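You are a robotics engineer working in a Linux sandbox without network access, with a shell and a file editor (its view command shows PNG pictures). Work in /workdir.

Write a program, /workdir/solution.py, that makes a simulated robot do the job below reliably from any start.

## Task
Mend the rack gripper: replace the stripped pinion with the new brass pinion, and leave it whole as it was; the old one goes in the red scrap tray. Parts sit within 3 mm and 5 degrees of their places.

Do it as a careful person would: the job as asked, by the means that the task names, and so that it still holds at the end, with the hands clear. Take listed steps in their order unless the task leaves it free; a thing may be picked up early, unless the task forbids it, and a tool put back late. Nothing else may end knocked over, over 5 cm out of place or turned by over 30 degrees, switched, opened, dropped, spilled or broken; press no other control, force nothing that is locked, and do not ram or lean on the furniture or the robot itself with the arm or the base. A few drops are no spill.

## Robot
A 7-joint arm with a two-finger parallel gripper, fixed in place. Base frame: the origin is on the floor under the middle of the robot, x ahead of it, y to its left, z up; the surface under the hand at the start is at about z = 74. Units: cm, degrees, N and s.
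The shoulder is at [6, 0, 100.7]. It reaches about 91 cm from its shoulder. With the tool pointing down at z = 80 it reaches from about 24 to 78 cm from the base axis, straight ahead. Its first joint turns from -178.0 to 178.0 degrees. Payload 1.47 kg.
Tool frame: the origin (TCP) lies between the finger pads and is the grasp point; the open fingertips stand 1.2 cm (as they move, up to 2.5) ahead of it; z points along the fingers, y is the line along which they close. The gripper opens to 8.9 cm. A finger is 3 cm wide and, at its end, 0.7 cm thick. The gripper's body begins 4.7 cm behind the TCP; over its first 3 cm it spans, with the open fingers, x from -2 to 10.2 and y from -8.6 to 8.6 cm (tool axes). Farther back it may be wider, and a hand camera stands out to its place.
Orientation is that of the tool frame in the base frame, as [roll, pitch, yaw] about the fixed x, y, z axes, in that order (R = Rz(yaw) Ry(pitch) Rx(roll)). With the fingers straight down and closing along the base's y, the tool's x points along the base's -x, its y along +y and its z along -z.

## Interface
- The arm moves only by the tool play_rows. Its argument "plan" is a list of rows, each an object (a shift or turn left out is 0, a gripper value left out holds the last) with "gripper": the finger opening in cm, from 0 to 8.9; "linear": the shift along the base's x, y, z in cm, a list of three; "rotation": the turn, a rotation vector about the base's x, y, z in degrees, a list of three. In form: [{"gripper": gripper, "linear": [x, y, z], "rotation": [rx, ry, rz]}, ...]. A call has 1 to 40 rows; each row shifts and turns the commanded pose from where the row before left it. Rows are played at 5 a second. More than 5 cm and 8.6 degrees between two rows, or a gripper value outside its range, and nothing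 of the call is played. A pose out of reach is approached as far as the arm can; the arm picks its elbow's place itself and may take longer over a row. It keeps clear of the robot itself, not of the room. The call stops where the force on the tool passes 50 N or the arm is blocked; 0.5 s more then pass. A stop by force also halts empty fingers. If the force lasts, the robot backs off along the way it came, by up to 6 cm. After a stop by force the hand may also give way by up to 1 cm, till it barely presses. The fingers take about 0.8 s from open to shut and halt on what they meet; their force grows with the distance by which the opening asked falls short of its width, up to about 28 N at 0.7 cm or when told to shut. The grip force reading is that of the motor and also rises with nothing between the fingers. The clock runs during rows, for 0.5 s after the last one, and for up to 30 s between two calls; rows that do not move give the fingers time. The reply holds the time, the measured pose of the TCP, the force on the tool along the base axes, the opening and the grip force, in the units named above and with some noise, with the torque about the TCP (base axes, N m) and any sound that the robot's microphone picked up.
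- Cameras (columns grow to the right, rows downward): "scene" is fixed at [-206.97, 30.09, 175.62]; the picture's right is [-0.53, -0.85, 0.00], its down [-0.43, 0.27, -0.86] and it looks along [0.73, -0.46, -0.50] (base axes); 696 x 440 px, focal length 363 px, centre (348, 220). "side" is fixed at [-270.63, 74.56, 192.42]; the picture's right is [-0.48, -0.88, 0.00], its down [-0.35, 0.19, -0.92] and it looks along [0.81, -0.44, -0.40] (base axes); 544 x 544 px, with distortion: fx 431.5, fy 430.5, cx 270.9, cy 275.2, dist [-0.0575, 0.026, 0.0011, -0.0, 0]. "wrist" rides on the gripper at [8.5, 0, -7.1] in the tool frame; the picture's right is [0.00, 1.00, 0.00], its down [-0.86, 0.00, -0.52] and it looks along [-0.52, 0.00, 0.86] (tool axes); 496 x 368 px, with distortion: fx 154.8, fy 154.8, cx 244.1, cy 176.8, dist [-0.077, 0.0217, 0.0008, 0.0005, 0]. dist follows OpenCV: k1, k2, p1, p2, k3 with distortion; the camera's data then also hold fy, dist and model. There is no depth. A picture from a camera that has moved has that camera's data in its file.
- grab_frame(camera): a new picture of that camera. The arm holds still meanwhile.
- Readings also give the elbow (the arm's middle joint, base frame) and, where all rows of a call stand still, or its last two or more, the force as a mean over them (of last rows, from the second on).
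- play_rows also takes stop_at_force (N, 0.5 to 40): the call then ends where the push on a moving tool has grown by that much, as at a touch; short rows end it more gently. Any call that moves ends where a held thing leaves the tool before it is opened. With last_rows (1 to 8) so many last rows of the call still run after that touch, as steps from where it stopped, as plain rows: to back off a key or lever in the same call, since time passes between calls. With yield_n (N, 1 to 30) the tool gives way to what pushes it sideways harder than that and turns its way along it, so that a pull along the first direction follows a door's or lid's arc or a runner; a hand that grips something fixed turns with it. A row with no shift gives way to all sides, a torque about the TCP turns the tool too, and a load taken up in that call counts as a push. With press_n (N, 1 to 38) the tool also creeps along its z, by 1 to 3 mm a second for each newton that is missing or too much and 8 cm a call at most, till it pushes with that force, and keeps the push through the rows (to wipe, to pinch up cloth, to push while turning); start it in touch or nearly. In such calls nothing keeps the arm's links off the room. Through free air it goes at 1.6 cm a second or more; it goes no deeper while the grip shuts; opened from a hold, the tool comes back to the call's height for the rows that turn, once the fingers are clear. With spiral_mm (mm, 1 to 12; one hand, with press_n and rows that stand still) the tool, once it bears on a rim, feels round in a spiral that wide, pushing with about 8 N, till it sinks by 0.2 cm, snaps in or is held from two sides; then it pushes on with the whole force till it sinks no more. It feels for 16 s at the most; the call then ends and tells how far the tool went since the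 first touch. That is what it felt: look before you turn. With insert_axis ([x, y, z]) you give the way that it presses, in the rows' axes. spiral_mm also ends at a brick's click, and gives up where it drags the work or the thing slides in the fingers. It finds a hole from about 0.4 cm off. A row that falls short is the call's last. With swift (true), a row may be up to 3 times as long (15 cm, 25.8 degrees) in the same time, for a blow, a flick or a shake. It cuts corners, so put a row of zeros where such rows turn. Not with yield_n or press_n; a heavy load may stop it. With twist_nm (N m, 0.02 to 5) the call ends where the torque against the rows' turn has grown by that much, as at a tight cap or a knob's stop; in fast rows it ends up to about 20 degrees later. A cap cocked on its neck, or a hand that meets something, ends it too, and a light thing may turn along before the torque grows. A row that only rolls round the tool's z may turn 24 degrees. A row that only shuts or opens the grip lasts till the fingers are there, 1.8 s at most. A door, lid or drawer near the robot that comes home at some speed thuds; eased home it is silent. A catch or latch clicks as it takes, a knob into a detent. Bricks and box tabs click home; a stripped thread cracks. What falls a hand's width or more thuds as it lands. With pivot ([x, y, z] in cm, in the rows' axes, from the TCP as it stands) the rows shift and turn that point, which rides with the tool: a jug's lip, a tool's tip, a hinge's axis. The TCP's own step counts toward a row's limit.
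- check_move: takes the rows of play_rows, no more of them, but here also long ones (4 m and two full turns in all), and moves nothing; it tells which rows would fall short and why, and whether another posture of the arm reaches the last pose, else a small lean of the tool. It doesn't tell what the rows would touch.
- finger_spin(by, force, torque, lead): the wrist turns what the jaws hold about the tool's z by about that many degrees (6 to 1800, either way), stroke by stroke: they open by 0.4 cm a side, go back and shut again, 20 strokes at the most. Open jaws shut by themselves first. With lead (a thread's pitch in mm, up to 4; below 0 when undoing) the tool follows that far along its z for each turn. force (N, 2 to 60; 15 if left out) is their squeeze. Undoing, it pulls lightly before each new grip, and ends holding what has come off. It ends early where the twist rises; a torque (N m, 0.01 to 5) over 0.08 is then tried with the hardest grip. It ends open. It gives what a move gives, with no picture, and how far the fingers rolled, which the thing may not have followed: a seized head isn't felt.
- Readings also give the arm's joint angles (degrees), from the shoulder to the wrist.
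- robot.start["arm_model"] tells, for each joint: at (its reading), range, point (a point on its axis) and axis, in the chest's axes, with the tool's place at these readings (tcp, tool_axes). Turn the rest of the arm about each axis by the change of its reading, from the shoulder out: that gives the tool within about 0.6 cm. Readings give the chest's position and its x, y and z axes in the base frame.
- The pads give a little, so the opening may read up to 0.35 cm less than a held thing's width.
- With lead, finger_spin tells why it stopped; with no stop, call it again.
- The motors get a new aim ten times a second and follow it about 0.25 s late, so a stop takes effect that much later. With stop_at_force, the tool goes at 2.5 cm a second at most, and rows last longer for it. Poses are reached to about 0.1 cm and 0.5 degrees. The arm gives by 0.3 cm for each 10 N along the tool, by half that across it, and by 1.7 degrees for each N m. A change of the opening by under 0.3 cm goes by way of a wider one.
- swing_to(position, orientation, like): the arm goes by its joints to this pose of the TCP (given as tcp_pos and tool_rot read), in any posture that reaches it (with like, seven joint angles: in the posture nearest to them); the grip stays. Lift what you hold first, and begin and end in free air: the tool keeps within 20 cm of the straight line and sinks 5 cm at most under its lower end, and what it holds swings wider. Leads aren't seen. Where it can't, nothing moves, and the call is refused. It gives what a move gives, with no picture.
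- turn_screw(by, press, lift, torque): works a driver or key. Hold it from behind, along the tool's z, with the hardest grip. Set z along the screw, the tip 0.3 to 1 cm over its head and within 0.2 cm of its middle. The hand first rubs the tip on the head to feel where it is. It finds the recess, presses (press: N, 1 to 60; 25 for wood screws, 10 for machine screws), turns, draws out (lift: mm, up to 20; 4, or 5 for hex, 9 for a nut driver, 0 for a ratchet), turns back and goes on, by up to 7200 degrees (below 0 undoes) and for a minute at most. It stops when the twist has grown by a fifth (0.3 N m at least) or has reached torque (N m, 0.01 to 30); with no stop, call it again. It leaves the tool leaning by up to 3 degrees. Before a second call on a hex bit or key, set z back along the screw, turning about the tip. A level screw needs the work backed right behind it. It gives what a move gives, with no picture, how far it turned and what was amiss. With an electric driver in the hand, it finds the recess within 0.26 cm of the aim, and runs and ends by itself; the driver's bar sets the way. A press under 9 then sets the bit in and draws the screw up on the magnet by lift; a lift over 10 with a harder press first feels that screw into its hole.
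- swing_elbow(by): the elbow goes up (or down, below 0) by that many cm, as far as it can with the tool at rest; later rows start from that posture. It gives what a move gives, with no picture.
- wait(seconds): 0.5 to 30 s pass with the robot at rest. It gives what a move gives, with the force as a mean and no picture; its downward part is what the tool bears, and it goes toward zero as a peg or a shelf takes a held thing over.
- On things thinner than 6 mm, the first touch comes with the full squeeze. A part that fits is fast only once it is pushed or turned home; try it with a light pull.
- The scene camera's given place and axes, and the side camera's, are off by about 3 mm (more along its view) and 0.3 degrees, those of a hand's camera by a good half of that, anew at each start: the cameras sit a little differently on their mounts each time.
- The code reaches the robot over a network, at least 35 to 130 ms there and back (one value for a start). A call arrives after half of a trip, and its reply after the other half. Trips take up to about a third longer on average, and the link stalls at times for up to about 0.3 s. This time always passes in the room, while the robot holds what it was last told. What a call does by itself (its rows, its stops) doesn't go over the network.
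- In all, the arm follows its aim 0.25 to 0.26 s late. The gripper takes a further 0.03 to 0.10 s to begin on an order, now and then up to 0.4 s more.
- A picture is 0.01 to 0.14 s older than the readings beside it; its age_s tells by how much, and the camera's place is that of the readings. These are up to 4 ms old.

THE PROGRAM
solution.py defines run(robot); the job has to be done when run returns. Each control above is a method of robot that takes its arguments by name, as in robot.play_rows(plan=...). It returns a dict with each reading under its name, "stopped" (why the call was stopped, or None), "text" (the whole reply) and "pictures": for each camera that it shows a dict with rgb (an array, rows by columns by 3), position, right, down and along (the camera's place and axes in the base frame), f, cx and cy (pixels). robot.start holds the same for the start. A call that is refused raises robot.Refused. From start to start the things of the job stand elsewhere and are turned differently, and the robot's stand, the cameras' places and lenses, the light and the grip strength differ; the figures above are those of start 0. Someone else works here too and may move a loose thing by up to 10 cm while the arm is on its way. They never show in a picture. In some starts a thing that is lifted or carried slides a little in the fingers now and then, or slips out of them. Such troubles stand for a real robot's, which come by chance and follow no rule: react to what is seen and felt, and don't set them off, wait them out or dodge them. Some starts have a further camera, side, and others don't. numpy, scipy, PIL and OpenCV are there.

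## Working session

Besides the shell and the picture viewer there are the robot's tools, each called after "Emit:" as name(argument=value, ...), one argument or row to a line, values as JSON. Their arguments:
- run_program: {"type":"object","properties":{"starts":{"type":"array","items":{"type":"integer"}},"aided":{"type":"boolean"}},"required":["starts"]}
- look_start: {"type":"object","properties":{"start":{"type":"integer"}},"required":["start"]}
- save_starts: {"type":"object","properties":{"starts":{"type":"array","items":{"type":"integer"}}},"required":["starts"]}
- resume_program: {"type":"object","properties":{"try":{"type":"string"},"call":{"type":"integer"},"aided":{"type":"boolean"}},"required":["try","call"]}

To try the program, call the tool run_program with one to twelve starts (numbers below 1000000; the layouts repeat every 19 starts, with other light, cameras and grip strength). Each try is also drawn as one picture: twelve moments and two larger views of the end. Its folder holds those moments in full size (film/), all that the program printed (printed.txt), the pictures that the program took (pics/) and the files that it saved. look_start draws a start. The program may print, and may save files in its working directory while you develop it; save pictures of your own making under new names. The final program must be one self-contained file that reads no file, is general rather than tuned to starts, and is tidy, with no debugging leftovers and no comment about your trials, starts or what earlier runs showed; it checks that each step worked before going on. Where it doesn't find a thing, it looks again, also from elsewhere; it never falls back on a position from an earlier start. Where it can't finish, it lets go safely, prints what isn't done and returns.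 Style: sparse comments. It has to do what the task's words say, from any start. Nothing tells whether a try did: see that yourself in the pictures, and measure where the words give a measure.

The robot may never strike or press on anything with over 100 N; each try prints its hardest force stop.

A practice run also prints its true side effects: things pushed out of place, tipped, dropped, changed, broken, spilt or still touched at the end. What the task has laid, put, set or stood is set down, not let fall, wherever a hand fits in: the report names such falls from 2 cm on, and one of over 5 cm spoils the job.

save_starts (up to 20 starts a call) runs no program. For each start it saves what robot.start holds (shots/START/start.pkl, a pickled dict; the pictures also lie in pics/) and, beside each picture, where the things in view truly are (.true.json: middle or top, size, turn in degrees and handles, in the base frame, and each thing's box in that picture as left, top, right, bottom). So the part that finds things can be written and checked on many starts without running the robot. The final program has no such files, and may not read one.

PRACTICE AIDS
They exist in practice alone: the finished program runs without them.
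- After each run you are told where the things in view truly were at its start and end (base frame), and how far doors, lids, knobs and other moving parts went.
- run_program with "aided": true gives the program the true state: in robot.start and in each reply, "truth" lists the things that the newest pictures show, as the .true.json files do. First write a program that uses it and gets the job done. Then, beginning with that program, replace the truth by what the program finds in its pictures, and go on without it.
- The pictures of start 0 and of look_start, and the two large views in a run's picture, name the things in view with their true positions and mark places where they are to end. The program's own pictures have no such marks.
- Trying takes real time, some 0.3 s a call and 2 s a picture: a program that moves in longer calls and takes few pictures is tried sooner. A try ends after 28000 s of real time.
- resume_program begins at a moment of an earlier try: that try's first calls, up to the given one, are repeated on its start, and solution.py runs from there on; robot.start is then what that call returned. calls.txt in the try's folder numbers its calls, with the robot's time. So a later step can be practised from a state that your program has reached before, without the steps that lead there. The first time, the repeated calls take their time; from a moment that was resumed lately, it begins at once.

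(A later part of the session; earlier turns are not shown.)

```bash
cd /workdir && ls && wc -l src/* && cat build.sh exp.sh && cat src/a_geo.py
```

```text
aided.py
body.py
build.sh
core.py
data.py
exp.sh
lib0.py
mont.py
pics
runs
sheet.py
shots
solution.py
src
start0
t1.py
t2.py
t3.py
t4.py
tmp
vis0.py
  112 src/a_geo.py
  188 src/b_view.py
  134 src/c_find.py
  169 src/d_arm.py
  386 src/e_job.py
   43 src/z_dev.py
 1032 total
#!/bin/bash
cd /workdir; cat src/[a-y]_*.py > core.py
if [ "$1" = dev ]; then cat core.py src/z_dev.py > solution.py; elif [ "$1" = final ]; then cp core.py solution.py; fi
#!/bin/bash
# usage: exp.sh file  -> solution.py = core + experiment (defines _exp(robot)) + dev harness
cd /workdir; ./build.sh; (cat core.py; echo; cat $1; cat src/z_dev.py | sed 's/j = _JOB\[0\]/j = _JOB[0] if _JOB else Job(spy)/') > solution.py
"""Replace the stripped pinion of the rack gripper. Lengths are in cm, angles in degrees."""
import cv2
import numpy as np
from scipy import ndimage
from scipy.spatial.transform import Rotation

UP = np.array([0.0, 0.0, 1.0])
SHOULDER = np.array([6.0, 0.0, 100.7])
CAMERA = np.array([8.5, 0.0, -7.1])
CAMERA_AXES = Rotation.from_euler('xz', [-31.13, 90], degrees=True).as_matrix()
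TABLE_ABOUT = 74.0

# Heights of the rack gripper over the table, and of its loose parts.
FLOOR, WALL = 4.6, 5.5
COVER_HEIGHT, PINION_HEIGHT = 1.6, 2.0


def along(angle):
    return np.array([np.cos(np.radians(angle)), np.sin(np.radians(angle)), 0.0])


def at(point, z):
    return np.array([point[0], point[1], z], float)


def apart(a, b):
    return float(np.hypot(a[0] - b[0], a[1] - b[1]))


def wrap(angle, period=360):
    return (angle + period / 2) % period - period / 2


def ramp(x, low, high):
    return np.clip((x - low) / (high - low), 0, 1)


def turned(yaw):
    return Rotation.from_euler('z', yaw, degrees=True).as_matrix()


def tool_axes(heading, tilt=0.0):
    """Fingers down, the camera looking toward the heading; a tilt below 0 lowers its gaze."""
    return Rotation.from_euler('ZY', [heading, -tilt], degrees=True).as_matrix() @ np.diag([-1.0, 1, -1])


def tip_reach(opening):
    return float(np.interp(opening, [2.8, 4, 5.3, 7, 8.9], [2.5, 2.4, 2.2, 1.85, 1.2]))


def box(colour, x0, x1, y0, y1, z0, z1):
    return colour, np.array([x0, y0, z0], float), np.array([x1, y1, z1], float)


def both(colour, x0, x1, y0, y1, z0, z1):
    """A box and its twin half a turn round."""
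    return [box(colour, x0, x1, y0, y1, z0, z1), box(colour, -x1, -x0, -y1, -y0, z0, z1)]


def cover_boxes(z):
    return [box('dark', -2.2, 2.2, -2.65, 2.65, z + 1.3, z + COVER_HEIGHT)] + \
        both('dark', -2.2, 2.2, 2.0, 2.65, z, z + 1.3)


def hand_boxes(opening):
    y, tip = opening / 2, tip_reach(opening)
    return [box('hand', -2, 4, -6, 6, -8, -4.4)] + both('hand', -1.6, 1.6, y - .05, y + .9, -1, tip + .1) + \
        both('hand', -1.6, 1.6, y - .05, y + 1.4, -2, .6) + both('hand', -1.8, 1.8, y - .05, y + 1.9, -5, -1.5) + \
        both('hand', -1.8, 1.8, y, y + 4.8, -6, -2.9)


HOUSING = [box('orange', -4.55, 4.55, -2.63, 2.63, 3.9, FLOOR)] + \
    both('orange', -4.55, 4.55, 1.98, 2.63, FLOOR, WALL) + both('rack', -3, 6.9, 1.0, 1.95, FLOOR, 5.45) + \
    both('rack', 5.4, 7.0, -1.0, 1.95, FLOOR, 6.2) + both('rack', 5.4, 7.0, -1.0, 1.0, FLOOR, 9.6) + \
    [box('motor', -3.0, 3.0, -3.0, 3.0, 0, 3.9)]
CLOSED_HOUSING = HOUSING + cover_boxes(WALL)
COVER = cover_boxes(0)
TRAY = [box('red', -6, 6, -4.5, 4.5, 0, 2.8)]


class Body:
    """Boxes at a place; the origin is the middle of the underside."""

    def __init__(self, boxes, origin, yaw=0.0, axes=None):
        self.boxes, self.origin, self.yaw = boxes, np.array(origin, float), float(yaw)
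        self.axes = turned(yaw) if axes is None else axes
        self.low, self.high = (np.array([b[i] for b in boxes]).reshape(-1, 3) for i in (1, 2))

    def local(self, points):
        return (points - self.origin) @ self.axes

    def world(self, points):
        return points @ self.axes.T + self.origin

    def distance(self, points):
        p = self.local(points)[..., None, :]
        return np.linalg.norm(np.maximum(0, np.maximum(self.low - p, p - self.high)), axis=-1).min(-1)

    def cast(self, eye, points):
        """Where each ray from the eye enters each box, as a share of the way to its point."""
        start = self.local(eye)
        ray = (self.local(points) - start)[:, None, :] + 1e-9
        a, b = (self.low - start) / ray, (self.high - start) / ray
        enter, leave = np.minimum(a, b).max(-1), np.maximum(a, b).min(-1)
        return np.where((enter < leave) & (enter > 0), enter, np.inf)


def colour_seen(bodies, eye, points):
    depth = np.hstack([body.cast(eye, points) for body in bodies] + [np.full((len(points), 1), 1e6)])
    return np.array([b[0] for body in bodies for b in body.boxes] + ['none'])[depth.argmin(1)]
```

```bash
cd /workdir && cat src/b_view.py src/c_find.py
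```

```text
class Camera:
    """What all wrist pictures share: the errors of the given camera pose and the colour of the table."""

    def __init__(self):
        self.mount, self.drift = np.zeros(6), np.zeros(6)
        self.rows, self.errors = [np.eye(3, 6)], [np.zeros((3, 2))]
        self.wood = np.array([0.16, 0.24])
        self.balanced = False

    def compare(self, eye, given, tcp, axes):
        """The camera is rigid on the hand, so whatever of its pose does not turn with the hand is an error."""
        turn = Rotation.from_matrix(given @ (axes @ CAMERA_AXES).T).as_rotvec(degrees=True)
        self.rows.append(np.hstack([axes, np.eye(3)]))
        self.errors.append(np.stack([eye - tcp - axes @ CAMERA, turn], 1))
        self.drift = np.linalg.lstsq(np.vstack(self.rows), np.vstack(self.errors), rcond=None)[0][3:].T.ravel()

    def balance(self, red, yellow, bright):
        wood = self.wood
        for radius in (0.12, 0.08, 0.06, 0.05):
            near = (np.hypot(red - wood[0], yellow - wood[1]) < radius) & (bright > 120)
            if near.sum() < 5000:
                return
            wood = np.array([np.median(red[near]), np.median(yellow[near])])
        self.wood, self.balanced = wood, True


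class View:
    def __init__(self, camera, picture, tcp, axes, opening):
        self.camera, self.picture = camera, picture
        self.hand = Body(hand_boxes(opening), tcp, axes=axes)
        self.rgb = picture['rgb'].astype(np.float32)
        self.given = np.stack([picture[k] for k in ('right', 'down', 'along')], 1).astype(float)
        camera.compare(picture['position'], self.given, tcp, axes)
        self.maps = self.classify()

    def classify(self):
        smooth = cv2.GaussianBlur(self.rgb, (0, 0), 0.6)
        log = np.log(smooth + 5)
        red, yellow, bright = log[..., 0] - log[..., 1], log[..., 1] - log[..., 2], smooth.max(2)
        if not self.camera.balanced:
            self.camera.balance(red[:280], yellow[:280], bright[:280])
        red, yellow = red - np.float32(self.camera.wood[0]), yellow - np.float32(self.camera.wood[1])
        plain = ramp(yellow, -0.04, -0.12) * ramp(red, 0.15, 0.0)
        return {
            'orange': ramp(red, 0.2, 0.45) * ramp(yellow, 0.1, 0.3) * ramp(bright, 35, 60),
            'red': ramp(red, 0.35, 0.7) * ramp(yellow, 0.25, 0.1),
            'dark': np.maximum(plain * ramp(bright, 135, 85), ramp(bright, 45, 25)),
            'grey': plain * ramp(bright, 50, 80),
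            'brass': ramp(yellow - red, 0.08, 0.26) * ramp(red, 0.6, 0.45) * ramp(red, -0.16, -0.08)
            * ramp(bright, 25, 45),
            'wood': ramp(yellow, -0.12, -0.07) * ramp(red, -0.11, -0.07) * ramp(red, 0.24, 0.16)
            * ramp(yellow - red, -0.12, -0.06) * ramp(yellow - red, 0.24, 0.16) * ramp(bright, 40, 55),
            'light': log[..., :2].mean(2),
        }

    def pose(self, mount=None):
        mount = self.camera.mount if mount is None else mount
        drift = self.camera.drift
        undo, lean = Rotation.from_rotvec([-drift[3:], mount[3:]], degrees=True).as_matrix()
        return self.picture['position'] - drift[:3] + self.given @ mount[:3], undo @ self.given @ lean

    @property
    def eye(self):
        return self.pose()[0]

    def project(self, points, mount=None):
        eye, axes = self.pose(mount)
        p = (points - eye) @ axes
        depth = np.maximum(p[..., 2], 1e-3)
        x, y = np.clip(p[..., 0] / depth, -3, 3), np.clip(p[..., 1] / depth, -3, 3)
        pic = self.picture
        k1, k2, p1, p2, k3 = pic.get('dist', np.zeros(5))
        r = x * x + y * y
        scale = 1 + r * (k1 + r * (k2 + r * k3))
        return np.stack([pic['cx'] + pic['f'] * (x * scale + 2 * p1 * x * y + p2 * (r + 2 * x * x)),
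                         pic['cy'] + pic.get('fy', pic['f']) * (y * scale + 2 * p2 * x * y + p1 * (r + 2 * y * y))], -1)

    def inside(self, pixels, margin=2):
        rows, columns = self.rgb.shape[:2]
        x, y = pixels[..., 0], pixels[..., 1]
        return (x > margin) & (x < columns - 1 - margin) & (y > margin) & (y < 0.76 * rows)

    def visible(self, points):
        flat = points.reshape(-1, 3)
        pixels = self.project(flat)
        seen = self.inside(pixels)
        low = seen & (pixels[:, 1] > self.picture['cy'] - 10)
        seen[low] = self.hand.cast(self.eye, flat[low]).min(1) > 1
        return seen.reshape(points.shape[:-1])

    def read(self, image, pixels):
        image = self.maps[image] if isinstance(image, str) else image
        q = pixels.reshape(-1, pixels.shape[-2], 2).astype(np.float32)
        values = cv2.remap(image, q, None, cv2.INTER_LINEAR, borderMode=cv2.BORDER_REPLICATE)
        return values.reshape(pixels.shape[:-1] + image.shape[2:])

    def sample(self, name, points):
        return self.read(name, self.project(points))


def outline(body, view, colours, others=()):
    """Points, directions and outward normals (body frame) of the outline that the view should show."""
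    eye, found = body.local(view.eye), []
    for colour, low, high in body.boxes:
        if colour not in colours:
            continue
        for axis in range(3):
            j, k = (axis + 1) % 3, (axis + 2) % 3
            steps = np.arange(low[axis] + 0.2, high[axis] - 0.15, 0.25)
            for sj, sk in ((-1, -1), (-1, 1), (1, -1), (1, 1)):
                p = np.zeros((len(steps), 3))
                p[:, axis], p[:, j], p[:, k] = steps, high[j] if sj > 0 else low[j], high[k] if sk > 0 else low[k]
                if not len(p) or (sj * (eye[j] - p[0, j]) > 0) == (sk * (eye[k] - p[0, k]) > 0):
                    continue
                out = np.cross(np.eye(3)[axis], eye - p[0])
                out *= np.sign(sj * out[j] + sk * out[k]) / np.linalg.norm(out)
                found += [(colour, q, np.eye(3)[axis], out) for q in p]
    colour, point, tangent, out = (np.array(x) for x in zip(*found))
    bodies = [body, view.hand, *others]
    keep = view.inside(view.project(body.world(point)), 5)
    for shift in (0.03, 0.2):
        keep &= colour_seen(bodies, view.eye, body.world(point - shift * out)) == colour
        beyond = colour_seen(bodies, view.eye, body.world(point + shift * out))
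        keep &= (beyond != colour) & (beyond != 'hand') & ((colour != 'dark') | ~np.isin(beyond, ('rack', 'motor')))
    return colour[keep], point[keep], tangent[keep], out[keep]


def trace(body, view, edges, reach):
    """Look across each outline point for the step out of its colour."""
    colour, point, tangent, out = edges
    pixel = view.project(body.world(point))
    run = view.project(body.world(point + 0.05 * tangent)) - pixel
    normal = run[:, ::-1] * [1, -1] / np.linalg.norm(run, axis=1)[:, None]
    normal *= np.sign(((view.project(body.world(point + 0.05 * out)) - pixel) * normal).sum(1))[:, None]
    steps = np.arange(-reach - 2.5, reach + 2.6, 0.25)
    lines = pixel[:, None] + steps[None, :, None] * normal[:, None]
    member = np.zeros(lines.shape[:2])
    for name in set(colour):
        member[colour == name] = view.read(name, lines[colour == name])
    slope = np.linalg.norm(ndimage.gaussian_filter1d(view.read(view.rgb, lines), 2.5, axis=1, order=1), axis=2) * 4
    drop = np.clip(member[:, :-16] - member[:, 16:], 0, 1)
    slope, steps = slope[:, 8:-8], steps[8:-8]
    peak = np.zeros(slope.shape, bool)
    peak[:, 1:-1] = (slope[:, 1:-1] >= slope[:, :-2]) & (slope[:, 1:-1] > slope[:, 2:])
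    best = (peak * slope * drop / (1 + (steps / reach) ** 2)).argmax(1).clip(1, len(steps) - 2)
    rows = np.arange(len(best))
    before, top, after = (slope[rows, best + i] for i in (-1, 0, 1))
    shift = steps[best] + 0.125 * (after - before) / np.maximum(2 * top - before - after, 1e-6)
    good = peak[rows, best] & (drop[rows, best] > 0.3) & (top > 4)
    return point[good], (pixel + shift[:, None] * normal)[good], normal[good]


def fit(body, views, colours, free=(5, 5, 0.01, 30), calibrate=False, reaches=(6, 3, 2), others=()):
    """Fit a body's outline to views. Gives the body and the share of its outline that was met.

    free is how far x, y, z and yaw may be off; calibrate also fits the camera's mount."""
    camera, first, share = views[0].camera, body, 0.0
    spread = np.r_[free, 0.3, np.array([0.2, 0.2, 0.3, 0.3, 0.3, 0.3]) * (1 if calibrate else 1e-4)]
    prior = np.r_[np.zeros(5), np.zeros(6) if calibrate else camera.mount]
    x = np.r_[np.zeros(5), camera.mount]

    def placed(x):
        return Body(first.boxes, first.origin + x[:3], first.yaw + x[3])

    def misses(x, traces):
        body = placed(x)
        return np.concatenate([((view.project(body.world(p), x[5:]) - q) * n).sum(1) + x[4]
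                               for view, (p, q, n) in traces])

    for reach in reaches:
        outlines = [(view, outline(body, view, colours, others)) for view in views]
        outlines = [(view, edges) for view, edges in outlines if len(edges[0]) > 3]
        traces = [(view, trace(body, view, edges, reach)) for view, edges in outlines]
        if sum(len(t[0]) for _, t in traces) < 10:
            return first, 0.0
        for _ in range(6):
            miss = misses(x, traces)
            slopes = np.stack([(misses(x + 1e-3 * e, traces) - miss) / 1e-3 for e in np.eye(11)], 1)
            weight = 1 / (1 + (miss / (reach / 5)) ** 2) / 0.6 ** 2
            x -= np.linalg.solve(slopes.T * weight @ slopes + np.diag(spread ** -2.0),
                                 slopes.T * weight @ miss + (x - prior) / spread ** 2)
        body = placed(x)
        if calibrate:
            camera.mount = x[5:].copy()
        share = (np.abs(misses(x, traces)) < 0.9).sum() / sum(len(edges[0]) for _, edges in outlines)
    return body, share


class Sheet:
    """The colour classes of some views, laid flat on a level grid."""

    def __init__(self, views, centre, half, step):
        self.views, self.step, self.layers = views, step, {}
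        line = np.arange(-half, half + step / 2, step)
        self.x, self.y = np.meshgrid(centre[0] + line, centre[1] + line)

    def layer(self, name, z):
        if (name, z) not in self.layers:
            points = np.stack([self.x, self.y, np.full(self.x.shape, z)], -1)
            total, weight = np.zeros(self.x.shape), np.zeros(self.x.shape)
            for view in self.views:
                ray = view.eye - points
                w = view.visible(points) * (ray[..., 2] / np.linalg.norm(ray, axis=-1)) ** 6
                total, weight = total + w * view.sample(name, points), weight + w
            seen = weight > 1e-2
            self.layers[name, z] = (seen * total / np.maximum(weight, 1e-2)).astype('f'), seen.astype('f')
        return self.layers[name, z]

    def mean(self, name, z, shape, size, yaw=0.0, least=0.6):
        """Mean of a class over a shape, for each place of it; unseen parts count as 0 below a least share."""
        line = np.arange(-int(size / self.step), int(size / self.step) + 1) * self.step
        x, y = np.meshgrid(line, line)
        c, s, _ = along(yaw)
        kernel = shape(c * x + s * y, c * y - s * x).astype('f')
        total, seen = (cv2.filter2D(a, -1, kernel / kernel.sum(), borderType=cv2.BORDER_CONSTANT)
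                       for a in self.layer(name, z))
        return np.clip(total / np.maximum(seen, least), 0, 1)

    def peaks(self, score, z, yaws=(0.0,), gap=4.0, count=4):
        scores = np.array([score(yaw) for yaw in yaws])
        best, found = scores.max(0), []
        for _ in range(count):
            i = np.unravel_index(best.argmax(), best.shape)
            found.append((float(best[i]), np.array([self.x[i], self.y[i], z]), yaws[scores[:, i[0], i[1]].argmax()]))
            best = np.where(np.hypot(self.x - self.x[i], self.y - self.y[i]) < gap, -1, best)
        return found


def ring(inner, outer):
    return lambda u, v: (np.hypot(u, v) >= inner) & (np.hypot(u, v) <= outer)


def patch(u0, u1, v0, v1):
    return lambda u, v: (u >= u0) & (u <= u1) & (v >= v0) & (v <= v1)


def border(u_half, v_half, width):
    def shape(u, v):
        beyond = np.maximum(abs(u) - u_half, abs(v) - v_half)
        return (beyond >= 0) & (beyond <= width)
    return shape


def find_housing(view, table):
    """The real gripper stands on bare wood, unlike its pictures in the leaflet."""
    sheet = Sheet([view], view.eye, 40, 0.5)
    wood = sheet.mean('wood', table, ring(9, 13), 13)

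    def score(yaw):
        ends = [sheet.mean('orange', table + 5, patch(2.5, 4.5, -2.6, 1), 6, yaw + half) for half in (0, 180)]
        cover = sheet.mean('dark', table + WALL + COVER_HEIGHT, patch(-2, 2, -2.4, 2.4), 4, yaw, 0.9)
        return np.sqrt(ends[0] * ends[1]) * cover * ramp(wood, 0.1, 0.6)

    best, merit = None, 0.06
    for value, place, yaw in sheet.peaks(score, table, range(0, 180, 10), gap=6, count=3):
        for turn in (0, -15, 15) if value > merit else ():
            body, share = fit(Body(CLOSED_HOUSING, place, yaw + turn), [view], ('orange', 'dark'), reaches=(4, 3, 2, 2))
            if share > 0.35 and value * share > merit:
                best, merit = body, value * share
    return best


def find_tray(views, centre, half, table):
    sheet = Sheet(views, centre, half, 0.5)

    def score(yaw):
        return (sheet.mean('red', table + 2, patch(-5.5, 5.5, -4, 4), 8, yaw, 0.5)
                - sheet.mean('red', table + 2, border(6.5, 5, 1.5), 11, yaw, 0.3))

    value, place, yaw = sheet.peaks(score, table, range(0, 180, 10), count=1)[0]
    if value > 0.6:
        return fit(Body(TRAY, place, yaw), views, ('red',), reaches=(6, 4, 3))[0]


def find_covers(views, centre, half, z):
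    sheet = Sheet(views, centre, half, 0.3)

    def score(yaw):
        return (sheet.mean('dark', z + 1.2, patch(-2, 2, -2.45, 2.45), 4, yaw, 0.8)
                * (1 - sheet.mean('dark', z + 1.2, border(2.6, 3.05, 0.9), 6, yaw, 0.3))
                * ramp(sheet.mean('wood', z, border(3.2, 3.6, 1.5), 8, yaw, 0.3), 0.05, 0.5))

    return [Body(COVER, place, yaw) for value, place, yaw in sheet.peaks(score, z, range(0, 180, 10)) if value > 0.45]


def find_pinions(views, centre, half, z, colour):
    sheet = Sheet(views, centre, half, 0.25)

    def score(_):
        return ((sheet.mean(colour, z + 1, ring(0, 1.1), 2) - sheet.mean(colour, z + 1, ring(2, 3), 3, least=0.3))
                * ramp(sheet.mean('wood', z, ring(2, 3.5), 4, least=0.3), 0.0, 0.4))

    return [(value, place) for value, place, _ in sheet.peaks(score, z, gap=3, count=6) if value > 0.12]


def circles(centres, radii, count=24, z=0.0):
    spokes = np.stack([along(a) for a in np.arange(count) * 360 / count])
    return np.asarray(centres)[..., None, None, :] + np.array(radii)[:, None, None] * spokes + z * UP


def find_bore(view, guess, reach=0.6):
    """Middle of the dark bore in the bright end of a hub, at the guess's height, and its contrast."""
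    best, contrast = np.array(guess, float), 0.0
    for half, count in ((reach, 21), (0.08, 9)):
        line = np.linspace(-half, half, count)
        centres = best + np.stack(np.broadcast_arrays(line[:, None], line, 0.0), -1).reshape(-1, 3)
        bore = view.sample('light', circles(centres, (0.1, 0.22))).mean(1)
        face = view.sample('light', circles(centres, (0.45, 0.58))).mean(1)
        score = np.sqrt(np.abs(face - bore)) * np.sign(face - bore)
        score = score.mean(1)
        best, contrast = centres[score.argmax()], float(np.sign(score.max()) * score.max() ** 2)
    return best, contrast


def tooth_phase(view, base):
    """Direction of a tooth of the pinion standing at base, and how clearly twelve teeth show."""
    profile = view.sample('light', circles(base, (1.05, 1.15, 1.25), 144, 0.8)).mean(0)
    profile -= ndimage.uniform_filter1d(profile, 12, mode='wrap')
    wave = (profile * np.exp(2j * np.pi * np.arange(144) / 12)).mean()
    return np.degrees(np.angle(wave)) / 12, float(abs(wave) * np.sqrt(2) / (profile.std() + 1e-6))
```

```bash
cd /workdir && cat src/d_arm.py src/z_dev.py
```

```text
class Trouble(Exception):
    """A step went wrong and may be tried again."""


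class Slipped(Trouble):
    pass


def azimuth(point):
    return np.degrees(np.arctan2(point[1] - SHOULDER[1], point[0] - SHOULDER[0]))


def lag(point, heading):
    """The wrist's roll for this heading; its range is about 0 to 360."""
    return (azimuth(point) - heading) % 360


class Arm:
    def __init__(self, robot):
        self.robot, self.reading, self.camera = robot, robot.start, Camera()
        self.held_width = None
        self.sync()

    @property
    def position(self):
        return np.array(self.reading['tcp_pos'], float)

    @property
    def axes(self):
        return Rotation.from_euler('xyz', self.reading['tool_rot'], degrees=True).as_matrix()

    @property
    def opening(self):
        return float(self.reading['gripper_width'])

    def sync(self):
        self.aim, self.aim_axes = self.position, self.axes
        across, ahead = self.aim_axes[:, 1], self.aim_axes[:, 2]
        heading = np.degrees(np.arctan2(-across[0], across[1]))
        roll = 180 + self.reading['joint angles'][6]
        self.heading = azimuth(self.aim) - roll - wrap(lag(self.aim, heading) - roll)
        self.tilt = np.degrees(np.arctan2(ahead @ along(heading), -ahead[2]))

    def note(self, reply):
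        self.reading = reply
        if self.held_width and self.opening < self.held_width - 0.6:
            self.held_width = None
            self.sync()
            self.play([{'gripper': self.opening + 2.5}])
            raise Slipped('the part slipped out of the fingers')

    def play(self, rows, **options):
        self.note(self.robot.play_rows(plan=rows, **options))
        if self.reading['stopped'] or 'out of reach' in self.reading['text'] or 'press_n' in options:
            self.sync()
        return bool(self.reading['stopped'])

    def move(self, target, heading=None, tilt=0.0, step=4.0, opening=None, **options):
        """Go in a straight line; tells whether something stopped the move."""
        heading = self.heading if heading is None else azimuth(target) - lag(target, heading)
        shift, turn, lean = target - self.aim, heading - self.heading, tilt - self.tilt
        rest = Rotation.from_matrix(tool_axes(self.heading, self.tilt).T @ self.aim_axes).as_rotvec(degrees=True)
        count = int(max(np.linalg.norm(shift) / step, (np.hypot(turn, lean) + np.linalg.norm(rest)) / 8)) + 1
        rows, axes = [], self.aim_axes
        for share in np.arange(1, count + 1) / count:
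            goal = tool_axes(self.heading + share * turn, self.tilt + share * lean) \
                @ Rotation.from_rotvec((1 - share) * rest, degrees=True).as_matrix()
            rows.append({'linear': (shift / count).tolist(),
                         'rotation': Rotation.from_matrix(goal @ axes.T).as_rotvec(degrees=True).tolist()})
            axes = goal
        if opening is not None:
            rows[0]['gripper'] = opening
        self.aim, self.aim_axes, self.heading, self.tilt = np.array(target, float), axes, heading, tilt
        for first in range(0, count, 40):
            if self.play(rows[first:first + 40], **options):
                return True
        return False

    def shift(self, by, step=1.0, **options):
        count = min(40, int(np.linalg.norm(by) / step) + 1)
        self.aim = self.aim + by
        return self.play([{'linear': (by / count).tolist()}] * count, **options)

    def go(self, target, heading=None, tilt=0.0, **options):
        """A move through free air."""
        if self.move(target, heading, tilt, **options):
            raise Trouble('the hand met something on its way')
        if np.linalg.norm(self.position - target) > 1.5:
            raise Trouble('a pose is out of reach')

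    def settle(self, target, offset=np.zeros(3), within=0.05):
        """Bring a point that rides with the tool onto the target."""
        for _ in range(5):
            error = target - self.position - self.axes @ offset
            if np.hypot(*error[:2]) < within and abs(error[2]) < 2 * within:
                break
            if self.shift(error * (0.6 if np.linalg.norm(error) < 0.3 else 0.9)):
                raise Trouble('the hand met something while lining up')

    def swing(self, target, heading, tilt=0.0):
        """Go by the joints, into the posture with the elbow upright."""
        like = [azimuth(target), 10, 0, 100, 0, 75, lag(target, heading) - 180]
        angles = Rotation.from_matrix(tool_axes(heading, tilt)).as_euler('xyz', degrees=True)
        try:
            self.note(self.robot.swing_to(position=target.tolist(), orientation=angles.tolist(), like=like))
        except self.robot.Refused:
            self.move(target, heading, tilt)
        self.sync()

    def grip(self, width):
        self.play([{'gripper': 0.0}])
        if abs(self.opening - width) < 0.3:
            self.held_width = self.opening
        return bool(self.held_width)

    def release(self, opening):
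        self.held_width = None
        self.play([{'gripper': opening}])

    def heard(self, sound):
        return sound in str(self.reading.get('heard', ''))

    def look(self):
        picture = self.robot.grab_frame(camera='wrist')['pictures']['wrist']
        return View(self.camera, picture, self.position, self.axes, self.opening)


def hand_points(opening, drop=0.0):
    """Points on the skin of the hand (tool frame); drop is how far a held part hangs below the TCP."""
    y = opening / 2
    finger = (y + 0.7, tip_reach(opening)), (y + 1.1, 0.4), (y + 1.6, -2.2), (y + 3, -3.3), (y + 4.5, -4.2), (y + 4.8, -6)
    points = [(x, side * b, z) for x in (-1.5, 0, 1.5) for side in (-1, 1) for b, z in finger]
    points += [(x, b, -4.5) for x in (-2, 0, 2) for b in np.linspace(-5.5, 5.5, 9)]
    points += [(x, b, -4.7) for x in np.linspace(2, 10.2, 8) for b in np.linspace(-3, 3, 5)]
    points += [(x, b, -10) for x in (-4.5, 3, 11) for b in (-5, 0, 5)]
    if drop:
        points += [(x, b, drop) for x in (-2.2, 0, 2.2) for b in (-y - 0.7, 0, y + 0.7)]
    return np.array(points)


class Bench:
    """The bare table, and the unknown things on it, which are taken to rise steeply from their edges."""

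    def __init__(self, views, centre, table, known):
        self.table, self.step = table, 0.5
        sheet = Sheet(views, centre, 45, self.step)
        self.corner = np.array([sheet.x[0, 0], sheet.y[0, 0]])
        self.cells = np.stack([sheet.x, sheet.y, np.full(sheet.x.shape, table)], -1)
        once = np.max([view.visible(self.cells) * view.sample('wood', self.cells) for view in views], 0) > 0.5
        patches = ndimage.label(ndimage.binary_opening(once, iterations=2))[0]
        wood = patches == np.bincount(patches[patches > 0], minlength=1).argmax()
        self.room = ndimage.distance_transform_edt(wood & (sheet.layer('wood', table)[0] > 0.6)) * self.step
        before = np.max([self.lookup(wood, at(SHOULDER, 0) + s * (self.cells - at(SHOULDER, 0)), 0)
                         for s in np.linspace(0.2, 1, 50)], 0)
        unknown = before & ~wood
        for body in known:
            unknown &= body.distance(self.cells + 2 * UP) > 2.5
        unknown = ndimage.binary_opening(unknown, iterations=3)
        self.margin = (ndimage.distance_transform_edt(~unknown) - ndimage.distance_transform_edt(unknown)) * self.step

    def lookup(self, grid, points, outside):
        index = (points[..., 1::-1] - self.corner[::-1]) / self.step
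        return ndimage.map_coordinates(grid, np.moveaxis(index, -1, 0), order=0, cval=outside)

    def distance(self, points):
        margin, height = self.lookup(self.margin, points, 9), points[..., 2] - self.table
        return np.maximum.reduce([margin, (height - 3 + 2 * margin) / 2.24, height - 28])




# ---- development harness
import pickle as _pk, time as _time, sys as _sys, traceback as _tb
class _Spy:
    def __init__(s, robot):
        s.r, s.start, s.Refused, s.k, s.last, s.T, s.n = robot, robot.start, robot.Refused, 0, robot.start, {}, 0
        s.log = open('log.txt', 'w')
        if 'wrist' in robot.start['pictures']: s.dump(robot.start, 'start')
    def who(s):
        return '>'.join(f.name for f in _tb.extract_stack() if f.filename == __file__ and f.name not in ('who', 'call', 'run', '_run', 'work', 'attempt', 'play', '<module>', '<lambda>', 'dump'))
    def dump(s, o, name):
        for t in o.get('truth') or []:
            if 'centre' in t: s.T[t['name']] = t
        pic = dict(o['pictures']['wrist']); R = Rotation.from_euler('xyz', s.last['tool_rot'], degrees=True).as_matrix()
        pic.update(tcp=np.array(s.last['tcp_pos']), rot=R, truth=o.get('truth'), w=s.last['gripper_width'], mount=_JOB[0].arm.camera.mount.copy() if _JOB else np.zeros(6))
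        _pk.dump(pic, open(f'{s.k:02d}_{name}.pkl', 'wb')); s.k += 1
        near = [(t['name'], np.round(R.T @ (t['centre'] - pic['tcp']), 2).tolist(), t.get('yaw'), t.get('tilt')) for t in o.get('truth') or [] if 'centre' in t and ('pinion' in t['name'] or 'cover' in t['name']) and np.linalg.norm(t['centre'] - pic['tcp']) < 6]
        print('   PIC', s.k - 1, name, near, file=s.log, flush=True)
    def __getattr__(s, name):
        def call(**kw):
            o = getattr(s.r, name)(**kw); s.n += 1
            if name == 'grab_frame':
                s.dump(o, s.who().replace('>look', '').replace('>', '-')[:60])
            elif 'tcp_pos' in o:
                s.last = o
                print(s.n, s.who(), len(kw.get('plan', [])), {k: v for k, v in kw.items() if k not in ('plan', 'position', 'orientation', 'like')} or '', 't', o['time_s'], 'at', o['tcp_pos'], o['tool_rot'], 'F', o['contact_force'], 'w', o['gripper_width'], 'J', [round(j) for j in o['joint angles']], (o['stopped'] or '')[:70], o.get('heard', ''), 'REACH' if 'out of reach' in o['text'] else '', file=s.log, flush=True)
            return o
        return call
_JOB = []
_init = Job.__init__
def _new(self, robot):
    _init(self, robot); _JOB.append(self)
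Job.__init__ = _new
_run = run
def run(robot):
    spy = _Spy(robot); t0 = _time.process_time()
    try:
        _run(spy)
    finally:
        j = _JOB[0]
        print('calls', spy.n, 'pics', spy.k, 'cpu %.0f' % (_time.process_time() - t0), 't', spy.last['time_s'], 'housing', j.housing and np.round(j.housing.origin, 2), j.housing and round(j.housing.yaw, 1), 'seat', j.seat and np.round(j.seat.origin, 2))
        _pk.dump({k: v for k, v in vars(j).items() if isinstance(v, np.ndarray)} | ({'margin': j.bench.margin, 'room': j.bench.room} if j.bench else {}), open('state.pk', 'wb'))
```

```bash
cd /workdir && cat src/e_job.py
```

```text
HIGH = 32.0
COVER_WIDTH, COVER_OPEN, COVER_GRIP = 5.3, 6.7, 2.5
HUB_WIDTH, HUB_OPEN, HUB_GRIP = 1.5, 2.8, 3.55


class Job:
    def __init__(self, robot):
        self.arm = Arm(robot)
        self.table = TABLE_ABOUT
        self.housing = self.bench = self.tray = self.cover = self.seat = self.brass = self.old = None
        self.carried = None
        self.todo = ['take the cover off', 'put the stripped pinion in the tray', 'fit the brass pinion',
                     'put the cover back']

    # Getting about

    def obstacles(self):
        return [body for body in (self.housing, self.tray, self.cover) if body is not None]

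    def clearance(self, poses, opening, drop=0.0, ignore=()):
        skin = hand_points(opening, drop)
        points = np.vstack([place + skin @ tool_axes(heading).T for place, heading in poses])
        gap = min(thing.distance(points).min() for thing in self.obstacles() + [self.bench]
                  if not any(thing is other for other in ignore))
        return min([gap] + [74 - apart(place, SHOULDER) for place, _ in poses])

    def best_heading(self, headings, places, opening, ignore=()):
        """Of the headings, the one with room for the hand at places(heading) and an easy wrist."""
        def merit(heading):
            roll = lag(places(heading)[0], heading)
            gap = self.clearance([(place, heading) for place in places(heading)], opening, ignore=ignore)
            strain = ramp(abs(roll - 180), 130, 160) + 9 * (abs(roll - 180) > 160)
            return min(gap, 2.0) - strain - 0.003 * abs(roll - lag(self.arm.aim, self.arm.heading))
        return max(headings, key=merit)

    def travel(self, target, heading, opening=None, tilt=0.0):
        """Rise as far as needed, cross over and stay above the target."""
        arm = self.arm
        if abs(arm.reading['joint angles'][2]) > 60:
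            arm.go(at(arm.aim, self.table + HIGH))
            arm.swing(arm.aim, arm.heading)
        width, drop = max(arm.opening, opening or 0), HUB_GRIP + 0.3 if arm.held_width else 0.0
        turn = azimuth(target) - lag(target, heading) - arm.heading
        for z in np.arange(max(arm.aim[2], target[2]), self.table + HIGH + 1, 0.75):
            path = [(at(arm.aim + s * (target - arm.aim), z), arm.heading + s * turn) for s in np.linspace(0, 1, 25)]
            if self.clearance(path, width, drop) > 0.8:
                break
        else:
            z = self.table + HIGH
        if z > arm.aim[2] + 0.3:
            arm.go(at(arm.aim, z), step=2.0)
        arm.go(at(target, z), heading, tilt, opening=opening, step=2.5 if arm.held_width else 4.0)

    def lower(self, target):
        """Come down onto a place in free air, ready to stop at a touch."""
        arm = self.arm
        if arm.move(target, step=0.5, stop_at_force=5):
            arm.shift(2 * UP)
            raise Trouble('the hand met something on its way down')

    def view_from(self, eye, heading, tilt=-20.0):
        self.arm.go(at(eye - tool_axes(heading, tilt) @ CAMERA, eye[2]), heading, tilt)
        return self.arm.look()

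    def view_over(self, place, height=13.0, opening=None):
        """Look straight down on a place."""
        def tcp(heading):
            return [at(place + 6 * along(heading), self.table + height)]
        heading = self.best_heading(self.arm.heading + np.arange(0, 360, 15), tcp, self.arm.opening)
        self.travel(tcp(heading)[0], heading, opening)
        if self.arm.aim[2] > self.table + height + 2 and self.clearance([(tcp(heading)[0], heading)], 8.9) > 1:
            self.arm.go(tcp(heading)[0])
        return self.arm.look()

    def overview(self, outward, aside):
        """Look down from high up, at a place given relative to the housing as seen from the robot."""
        arm, bearing = self.arm, azimuth(self.housing.origin)
        eye = at(self.housing.origin + outward * along(bearing) + aside * along(bearing + 90), self.table + HIGH - 2)
        if arm.aim[2] < eye[2] - 3:
            arm.go(at(arm.aim, eye[2]))
        return self.view_from(eye, azimuth(eye) - 110)

    # Finding things

    def find_gripper(self):
        """Sweep round until a second view, taken from above it, confirms a sighting."""
        arm, z = self.arm, self.table + HIGH + 2
        start = azimuth(arm.position)
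        if arm.position[2] < z - 1:
            arm.go(at(arm.aim, z))
        for aside in (-20, -55, 15, -90, 50, -125, 85, -35, 0, -70, 35):
            bearing, radius, sighting = np.clip(start + aside, -150, 150), 52, None
            for _ in range(3):
                arm.swing(at(SHOULDER + radius * along(bearing), z), bearing - 110, -20)
                view = arm.look()
                body = find_housing(view, self.table)
                if body is None:
                    break
                if sighting and apart(body.origin, sighting[0].origin) < 2:
                    self.housing = body
                    return [sighting[1], view]
                sighting = body, view
                bearing, radius = azimuth(body.origin) - 4, np.clip(apart(body.origin, SHOULDER), 40, 58)
        raise Trouble('the rack gripper was not found')

    def survey(self):
        views = self.find_gripper() + [self.overview(-7, 16), self.overview(-7, -16)]
        self.housing = fit(self.housing, views, ('orange', 'dark'), free=(1, 1, 0.5, 5))[0]
        self.table = self.housing.origin[2]
        centre = self.housing.origin
        self.tray = find_tray(views, centre, 40, self.table)
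        self.bench = Bench(views, centre, self.table, self.obstacles())
        spots = find_pinions(views, centre, 35, self.table, 'brass')
        self.brass = spots[0][1] if spots else None
        self.measure_housing(views)

    def measure_housing(self, views):
        """Views from three sides fix the housing's place and the error of the camera's mount."""
        arm, centre = self.arm, self.housing.origin
        heading = min((self.housing.yaw, self.housing.yaw + 180), key=lambda h: abs(lag(centre, h) - 150))
        way = -1 if lag(centre, heading) < 180 else 1
        side = min(180, (325 - lag(centre, heading)) if way < 0 else lag(centre, heading) - 35)
        for turn, ahead, tilt, height in ((side, 2, 0, 13), (side, 8, 0, 13), (side / 2, 4, -25, 14),
                                          (0, 8, 0, 13), (0, 1, 0, 12.5)):
            h = heading + way * turn
            arm.go(at(centre + ahead * along(h), self.table + height), h, tilt, opening=8.9)
            views.append(arm.look())
        body, share = fit(Body(CLOSED_HOUSING, centre, heading), views, ('orange', 'dark'), free=(1, 1, 0.3, 5),
                          calibrate=True, reaches=(6, 3, 2, 2))
        if share < 0.45:
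            raise Trouble('the rack gripper could not be measured')
        self.table = self.bench.table = body.origin[2]
        self.housing = Body(HOUSING, body.origin, body.yaw)
        self.cover = Body(COVER, body.origin + WALL * UP, body.yaw)

    def hunt(self, name, last, find):
        """Look over the place where a thing was last seen, then wider. find(view, centre, half) lists places."""
        if last is not None:
            yield last
        for outward, aside in ((-7, 0), (-7, 18), (-7, -18), (5, 8), (5, -8), (-16, 30), (-16, -30)):
            yield from find(self.overview(outward, aside), self.housing.origin, 38)[:2]
        raise Trouble(f'the {name} was not found')

    def spot_pinion(self, colour, last):
        def places(view, centre, half):
            return [place for _, place in find_pinions([view], centre, half, self.table, colour)]

        for guess in self.hunt(colour + ' pinion', last, places):
            for _ in range(3):
                view = self.view_over(guess, opening=HUB_OPEN)
                seen = places(view, guess, 13)
                if not seen:
                    break
                if apart(seen[0], view.eye) > 6:
                    guess = seen[0]
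                    continue
                top, contrast = find_bore(view, seen[0] + PINION_HEIGHT * UP)
                phase, clarity = tooth_phase(view, at(top, self.table))
                if contrast > 0.1 and clarity > 0.45:
                    return at(top, self.table), phase
                break

    def spot_cover(self):
        def places(view, centre, half):
            return [body.origin for body in find_covers([view], centre, half, self.table)]

        for guess in self.hunt('cover', self.cover.origin, places):
            for _ in range(3):
                view = self.view_over(guess, opening=COVER_OPEN)
                fits = [fit(body, [view], ('dark',), others=[self.housing])
                        for body in find_covers([view], guess, 14, self.table)]
                body, share = max(fits, key=lambda f: f[1], default=(None, 0))
                if share < 0.5:
                    break
                guess = body.origin
                if apart(guess, view.eye) < 7:
                    self.cover = Body(COVER, guess, self.cover.yaw + wrap(body.yaw - self.cover.yaw, 180))
                    return

    def spot_tray(self):
        def places(view, centre, half):
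            body = find_tray([view], centre, half, self.table)
            return [] if body is None else [body.origin]

        for guess in self.hunt('tray', self.tray and self.tray.origin, places):
            body = find_tray([self.view_over(guess)], guess, 20, self.table)
            if body is not None:
                self.tray = body
                return

    # Handling parts

    def held_cover(self, view, offset, yaw, depth=0.01):
        """The held cover as the view shows it; offset (tool frame) and yaw are what is expected."""
        guess = Body(COVER, self.arm.position + self.arm.axes @ offset, self.arm.heading + yaw)
        body, share = fit(guess, [view], ('dark',), free=(0.4, 0.4, depth, 2), reaches=(5, 3, 2), others=[self.housing])
        return body if share > 0.4 else guess

    def in_hand(self, point):
        return (point - self.arm.position) @ self.arm.axes

    def set_down(self, height, opening):
        """Lower the held part until it stands; the TCP should then be at about this height."""
        arm = self.arm
        self.lower(at(arm.aim, height + 1.0))
        if not arm.shift(-1.8 * UP, step=0.15, stop_at_force=4):
            raise Trouble('nothing bore the part where it was to stand')
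        arm.release(opening)
        arm.go(at(arm.aim, arm.aim[2] + 4.5), step=1.5)

    def parking_place(self, heading):
        bench, centre = self.bench, self.housing.origin
        cells = bench.cells[::3, ::3].reshape(-1, 3)
        merit = np.minimum(bench.room[::3, ::3].ravel(), 7) - 0.12 * np.linalg.norm(cells - centre, axis=1)
        for body in (self.housing, self.tray):
            if body is not None:
                merit += np.minimum(body.distance(cells), 9)
        if self.brass is not None:
            merit += np.minimum(np.linalg.norm(cells - self.brass, axis=1), 13)
        merit -= np.maximum(0, 30 - np.linalg.norm((cells - SHOULDER)[:, :2], axis=1))
        return max(cells[np.argsort(-merit)[:30]],
                   key=lambda p: min(2.5, self.clearance([(p + COVER_GRIP * UP, heading)], COVER_OPEN)))

    def take_cover_off(self):
        arm, home = self.arm, self.cover
        grasp = home.origin + COVER_GRIP * UP
        self.travel(grasp + 3 * UP, home.yaw, COVER_OPEN)
        self.lower(grasp + 0.3 * UP)
        arm.settle(grasp)
        if not arm.grip(COVER_WIDTH):
            arm.release(COVER_OPEN)
            raise Trouble('the cover was not caught')
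        self.seat = self.held_cover(arm.look(), self.in_hand(home.origin), home.yaw - arm.heading)
        self.seat.origin[2] = home.origin[2]
        hang, self.cover = arm.position[2] - home.origin[2], None
        if arm.shift(1.2 * UP, step=0.15, stop_at_force=25):
            raise Trouble('the cover does not come off')
        place = self.parking_place(arm.heading)
        self.travel(at(place, arm.aim[2] + 1.5), arm.heading)
        self.set_down(self.table + hang, COVER_OPEN)
        self.cover = Body(COVER, place, arm.heading)

    def scrap_old_pinion(self):
        arm = self.arm
        if self.tray is None:
            self.spot_tray()
        grasp = self.housing.origin + (FLOOR + HUB_GRIP) * UP
        self.travel(grasp + 2.5 * UP, self.housing.yaw, HUB_OPEN)
        self.lower(grasp + 0.3 * UP)
        arm.settle(grasp)
        if not arm.grip(HUB_WIDTH):
            arm.release(HUB_OPEN)
            raise Trouble('the stripped pinion was not caught')
        if arm.shift(2.4 * UP, step=0.3, stop_at_force=20):
            raise Trouble('the stripped pinion does not come off')
        for _ in range(4):
            place = at(self.tray.origin, self.table + 7.5)
            heading = self.best_heading(arm.heading + np.arange(0, 360, 15), lambda h: [place - 3.5 * UP], HUB_OPEN,
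                                        ignore=[self.tray])
            self.travel(place, heading)
            self.lower(place)
            tray = find_tray([arm.look()], place, 15, self.table)
            if tray is None:
                self.spot_tray()
                continue
            self.tray = tray
            if apart(tray.origin, place) < 1.2:
                self.set_down(self.table + 0.4 + HUB_GRIP, HUB_OPEN)
                return
        raise Trouble('the tray could not be reached')

    def pick_brass(self):
        arm = self.arm
        self.brass, phase = self.spot_pinion('brass', self.brass)
        grasp = self.brass + HUB_GRIP * UP
        heading = self.best_heading(phase + np.arange(0, 360, 30), lambda h: [grasp, grasp + 3 * UP], HUB_OPEN)
        self.travel(grasp + 2.5 * UP, heading, HUB_OPEN)
        self.lower(grasp + 2 * UP)
        view = arm.look()
        if not any(apart(p, self.brass) < 0.8 for _, p in find_pinions([view], self.brass, 5, self.table, 'brass')):
            raise Trouble('the brass pinion has been moved')
        top, contrast = find_bore(view, self.brass + PINION_HEIGHT * UP, 0.4)
        if contrast > 0.4:
            self.brass = at(top, self.table)
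            grasp = self.brass + HUB_GRIP * UP
        self.lower(grasp + 0.3 * UP)
        arm.settle(grasp)
        if not arm.grip(HUB_WIDTH):
            arm.release(HUB_OPEN)
            raise Trouble('the brass pinion was not caught')
        return self.in_hand(self.brass), wrap(phase - arm.heading, 30)

    def fit_brass(self):
        arm, shaft = self.arm, self.housing.origin + FLOOR * UP
        offset, twist = self.pick_brass()
        heading = self.housing.yaw - twist + 0.5
        self.travel(shaft + (HUB_GRIP + 3) * UP, heading)
        self.lower(shaft + (HUB_GRIP + 2.6) * UP)
        top = arm.position + arm.axes @ offset + PINION_HEIGHT * UP
        seen, contrast = find_bore(arm.look(), top, 0.5)
        if contrast > 0.4:
            offset = offset + (seen - top) @ arm.axes

        def height():
            return (arm.position + arm.axes @ offset - shaft)[2]

        arm.settle(shaft + 2.3 * UP, offset)
        arm.shift(-2.7 * UP, step=0.1, stop_at_force=10)
        if height() > 1.1:
            arm.play([{}] * 5, press_n=8, spiral_mm=4)
        for turn in (-3, 4, -8, 9, -13, 14, 0):
            if not 0.35 < height() < 1.1:
                break
            arm.shift(0.25 * UP + 0.03 * at(arm.reading['contact_force'], 0))
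            arm.move(arm.aim, heading + turn)
            arm.shift(-1.4 * UP, step=0.1, stop_at_force=10)
        if height() > 0.35:
            raise Trouble('the brass pinion did not go onto the shaft')
        arm.release(HUB_OPEN)
        arm.go(at(arm.aim, self.table + 12.5), step=1.0)
        arm.look()

    def pick_cover(self):
        arm = self.arm
        self.spot_cover()
        cover = self.cover
        grasp = cover.origin + COVER_GRIP * UP
        heading = self.best_heading((cover.yaw, cover.yaw + 180), lambda h: [grasp, grasp + 3 * UP], COVER_OPEN,
                                    ignore=[cover])
        self.travel(grasp + 3.5 * UP, heading, COVER_OPEN)
        self.lower(grasp + 2.7 * UP)
        seen, share = fit(cover, [arm.look()], ('dark',), reaches=(5, 3, 2), others=[self.housing])
        if share < 0.5 or apart(seen.origin, cover.origin) > 0.5 or abs(seen.yaw - cover.yaw) > 4:
            raise Trouble('the cover has been moved')
        grasp = seen.origin + COVER_GRIP * UP
        self.lower(grasp + 0.3 * UP)
        arm.settle(grasp)
        if not arm.grip(COVER_WIDTH):
            arm.release(COVER_OPEN)
            raise Trouble('the cover was not caught')
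        self.cover = None
        return self.in_hand(seen.origin), 180 * round((cover.yaw - arm.heading) / 180)

    def put_cover_back(self):
        arm, seat = self.arm, self.seat
        offset, flip = self.pick_cover()
        self.travel(seat.origin + (COVER_GRIP + 2.5) * UP, seat.yaw - flip)
        self.lower(seat.origin + (COVER_GRIP + 1.6) * UP)
        seen = self.held_cover(arm.look(), offset, flip)
        offset = self.in_hand(seen.origin)
        for du, dv in ((0, 0), (.13, 0), (-.13, 0), (0, .13), (0, -.13), (.26, 0), (-.26, 0)):
            arm.settle(seat.world(np.array([du, dv, 1.1])), offset, 0.04)
            arm.shift(-2.0 * UP, step=0.1, stop_at_force=20)
            if arm.heard('snap'):
                break
            arm.shift(0.6 * UP, step=0.2)
        else:
            raise Trouble('the cover did not snap home')
        arm.release(COVER_OPEN)
        arm.go(at(arm.aim, self.table + 14), step=1.5)
        arm.look()

    def attempt(self, step, tries=5):
        for left in reversed(range(tries)):
            try:
                return step()
            except Trouble as trouble:
                print(f'{step.__name__}: {trouble}')
                if not left or self.arm.held_width:
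                    raise

    def work(self):
        self.attempt(self.survey, 2)
        for step in (self.take_cover_off, self.scrap_old_pinion, self.fit_brass, self.put_cover_back):
            self.attempt(step)
            self.todo.pop(0)


def run(robot):
    job = Job(robot)
    try:
        job.work()
    except (Trouble, robot.Refused) as trouble:
        print(f'Stopped: {trouble}. Not done: {", ".join(job.todo)}.')
    else:
        print('Done.')
```

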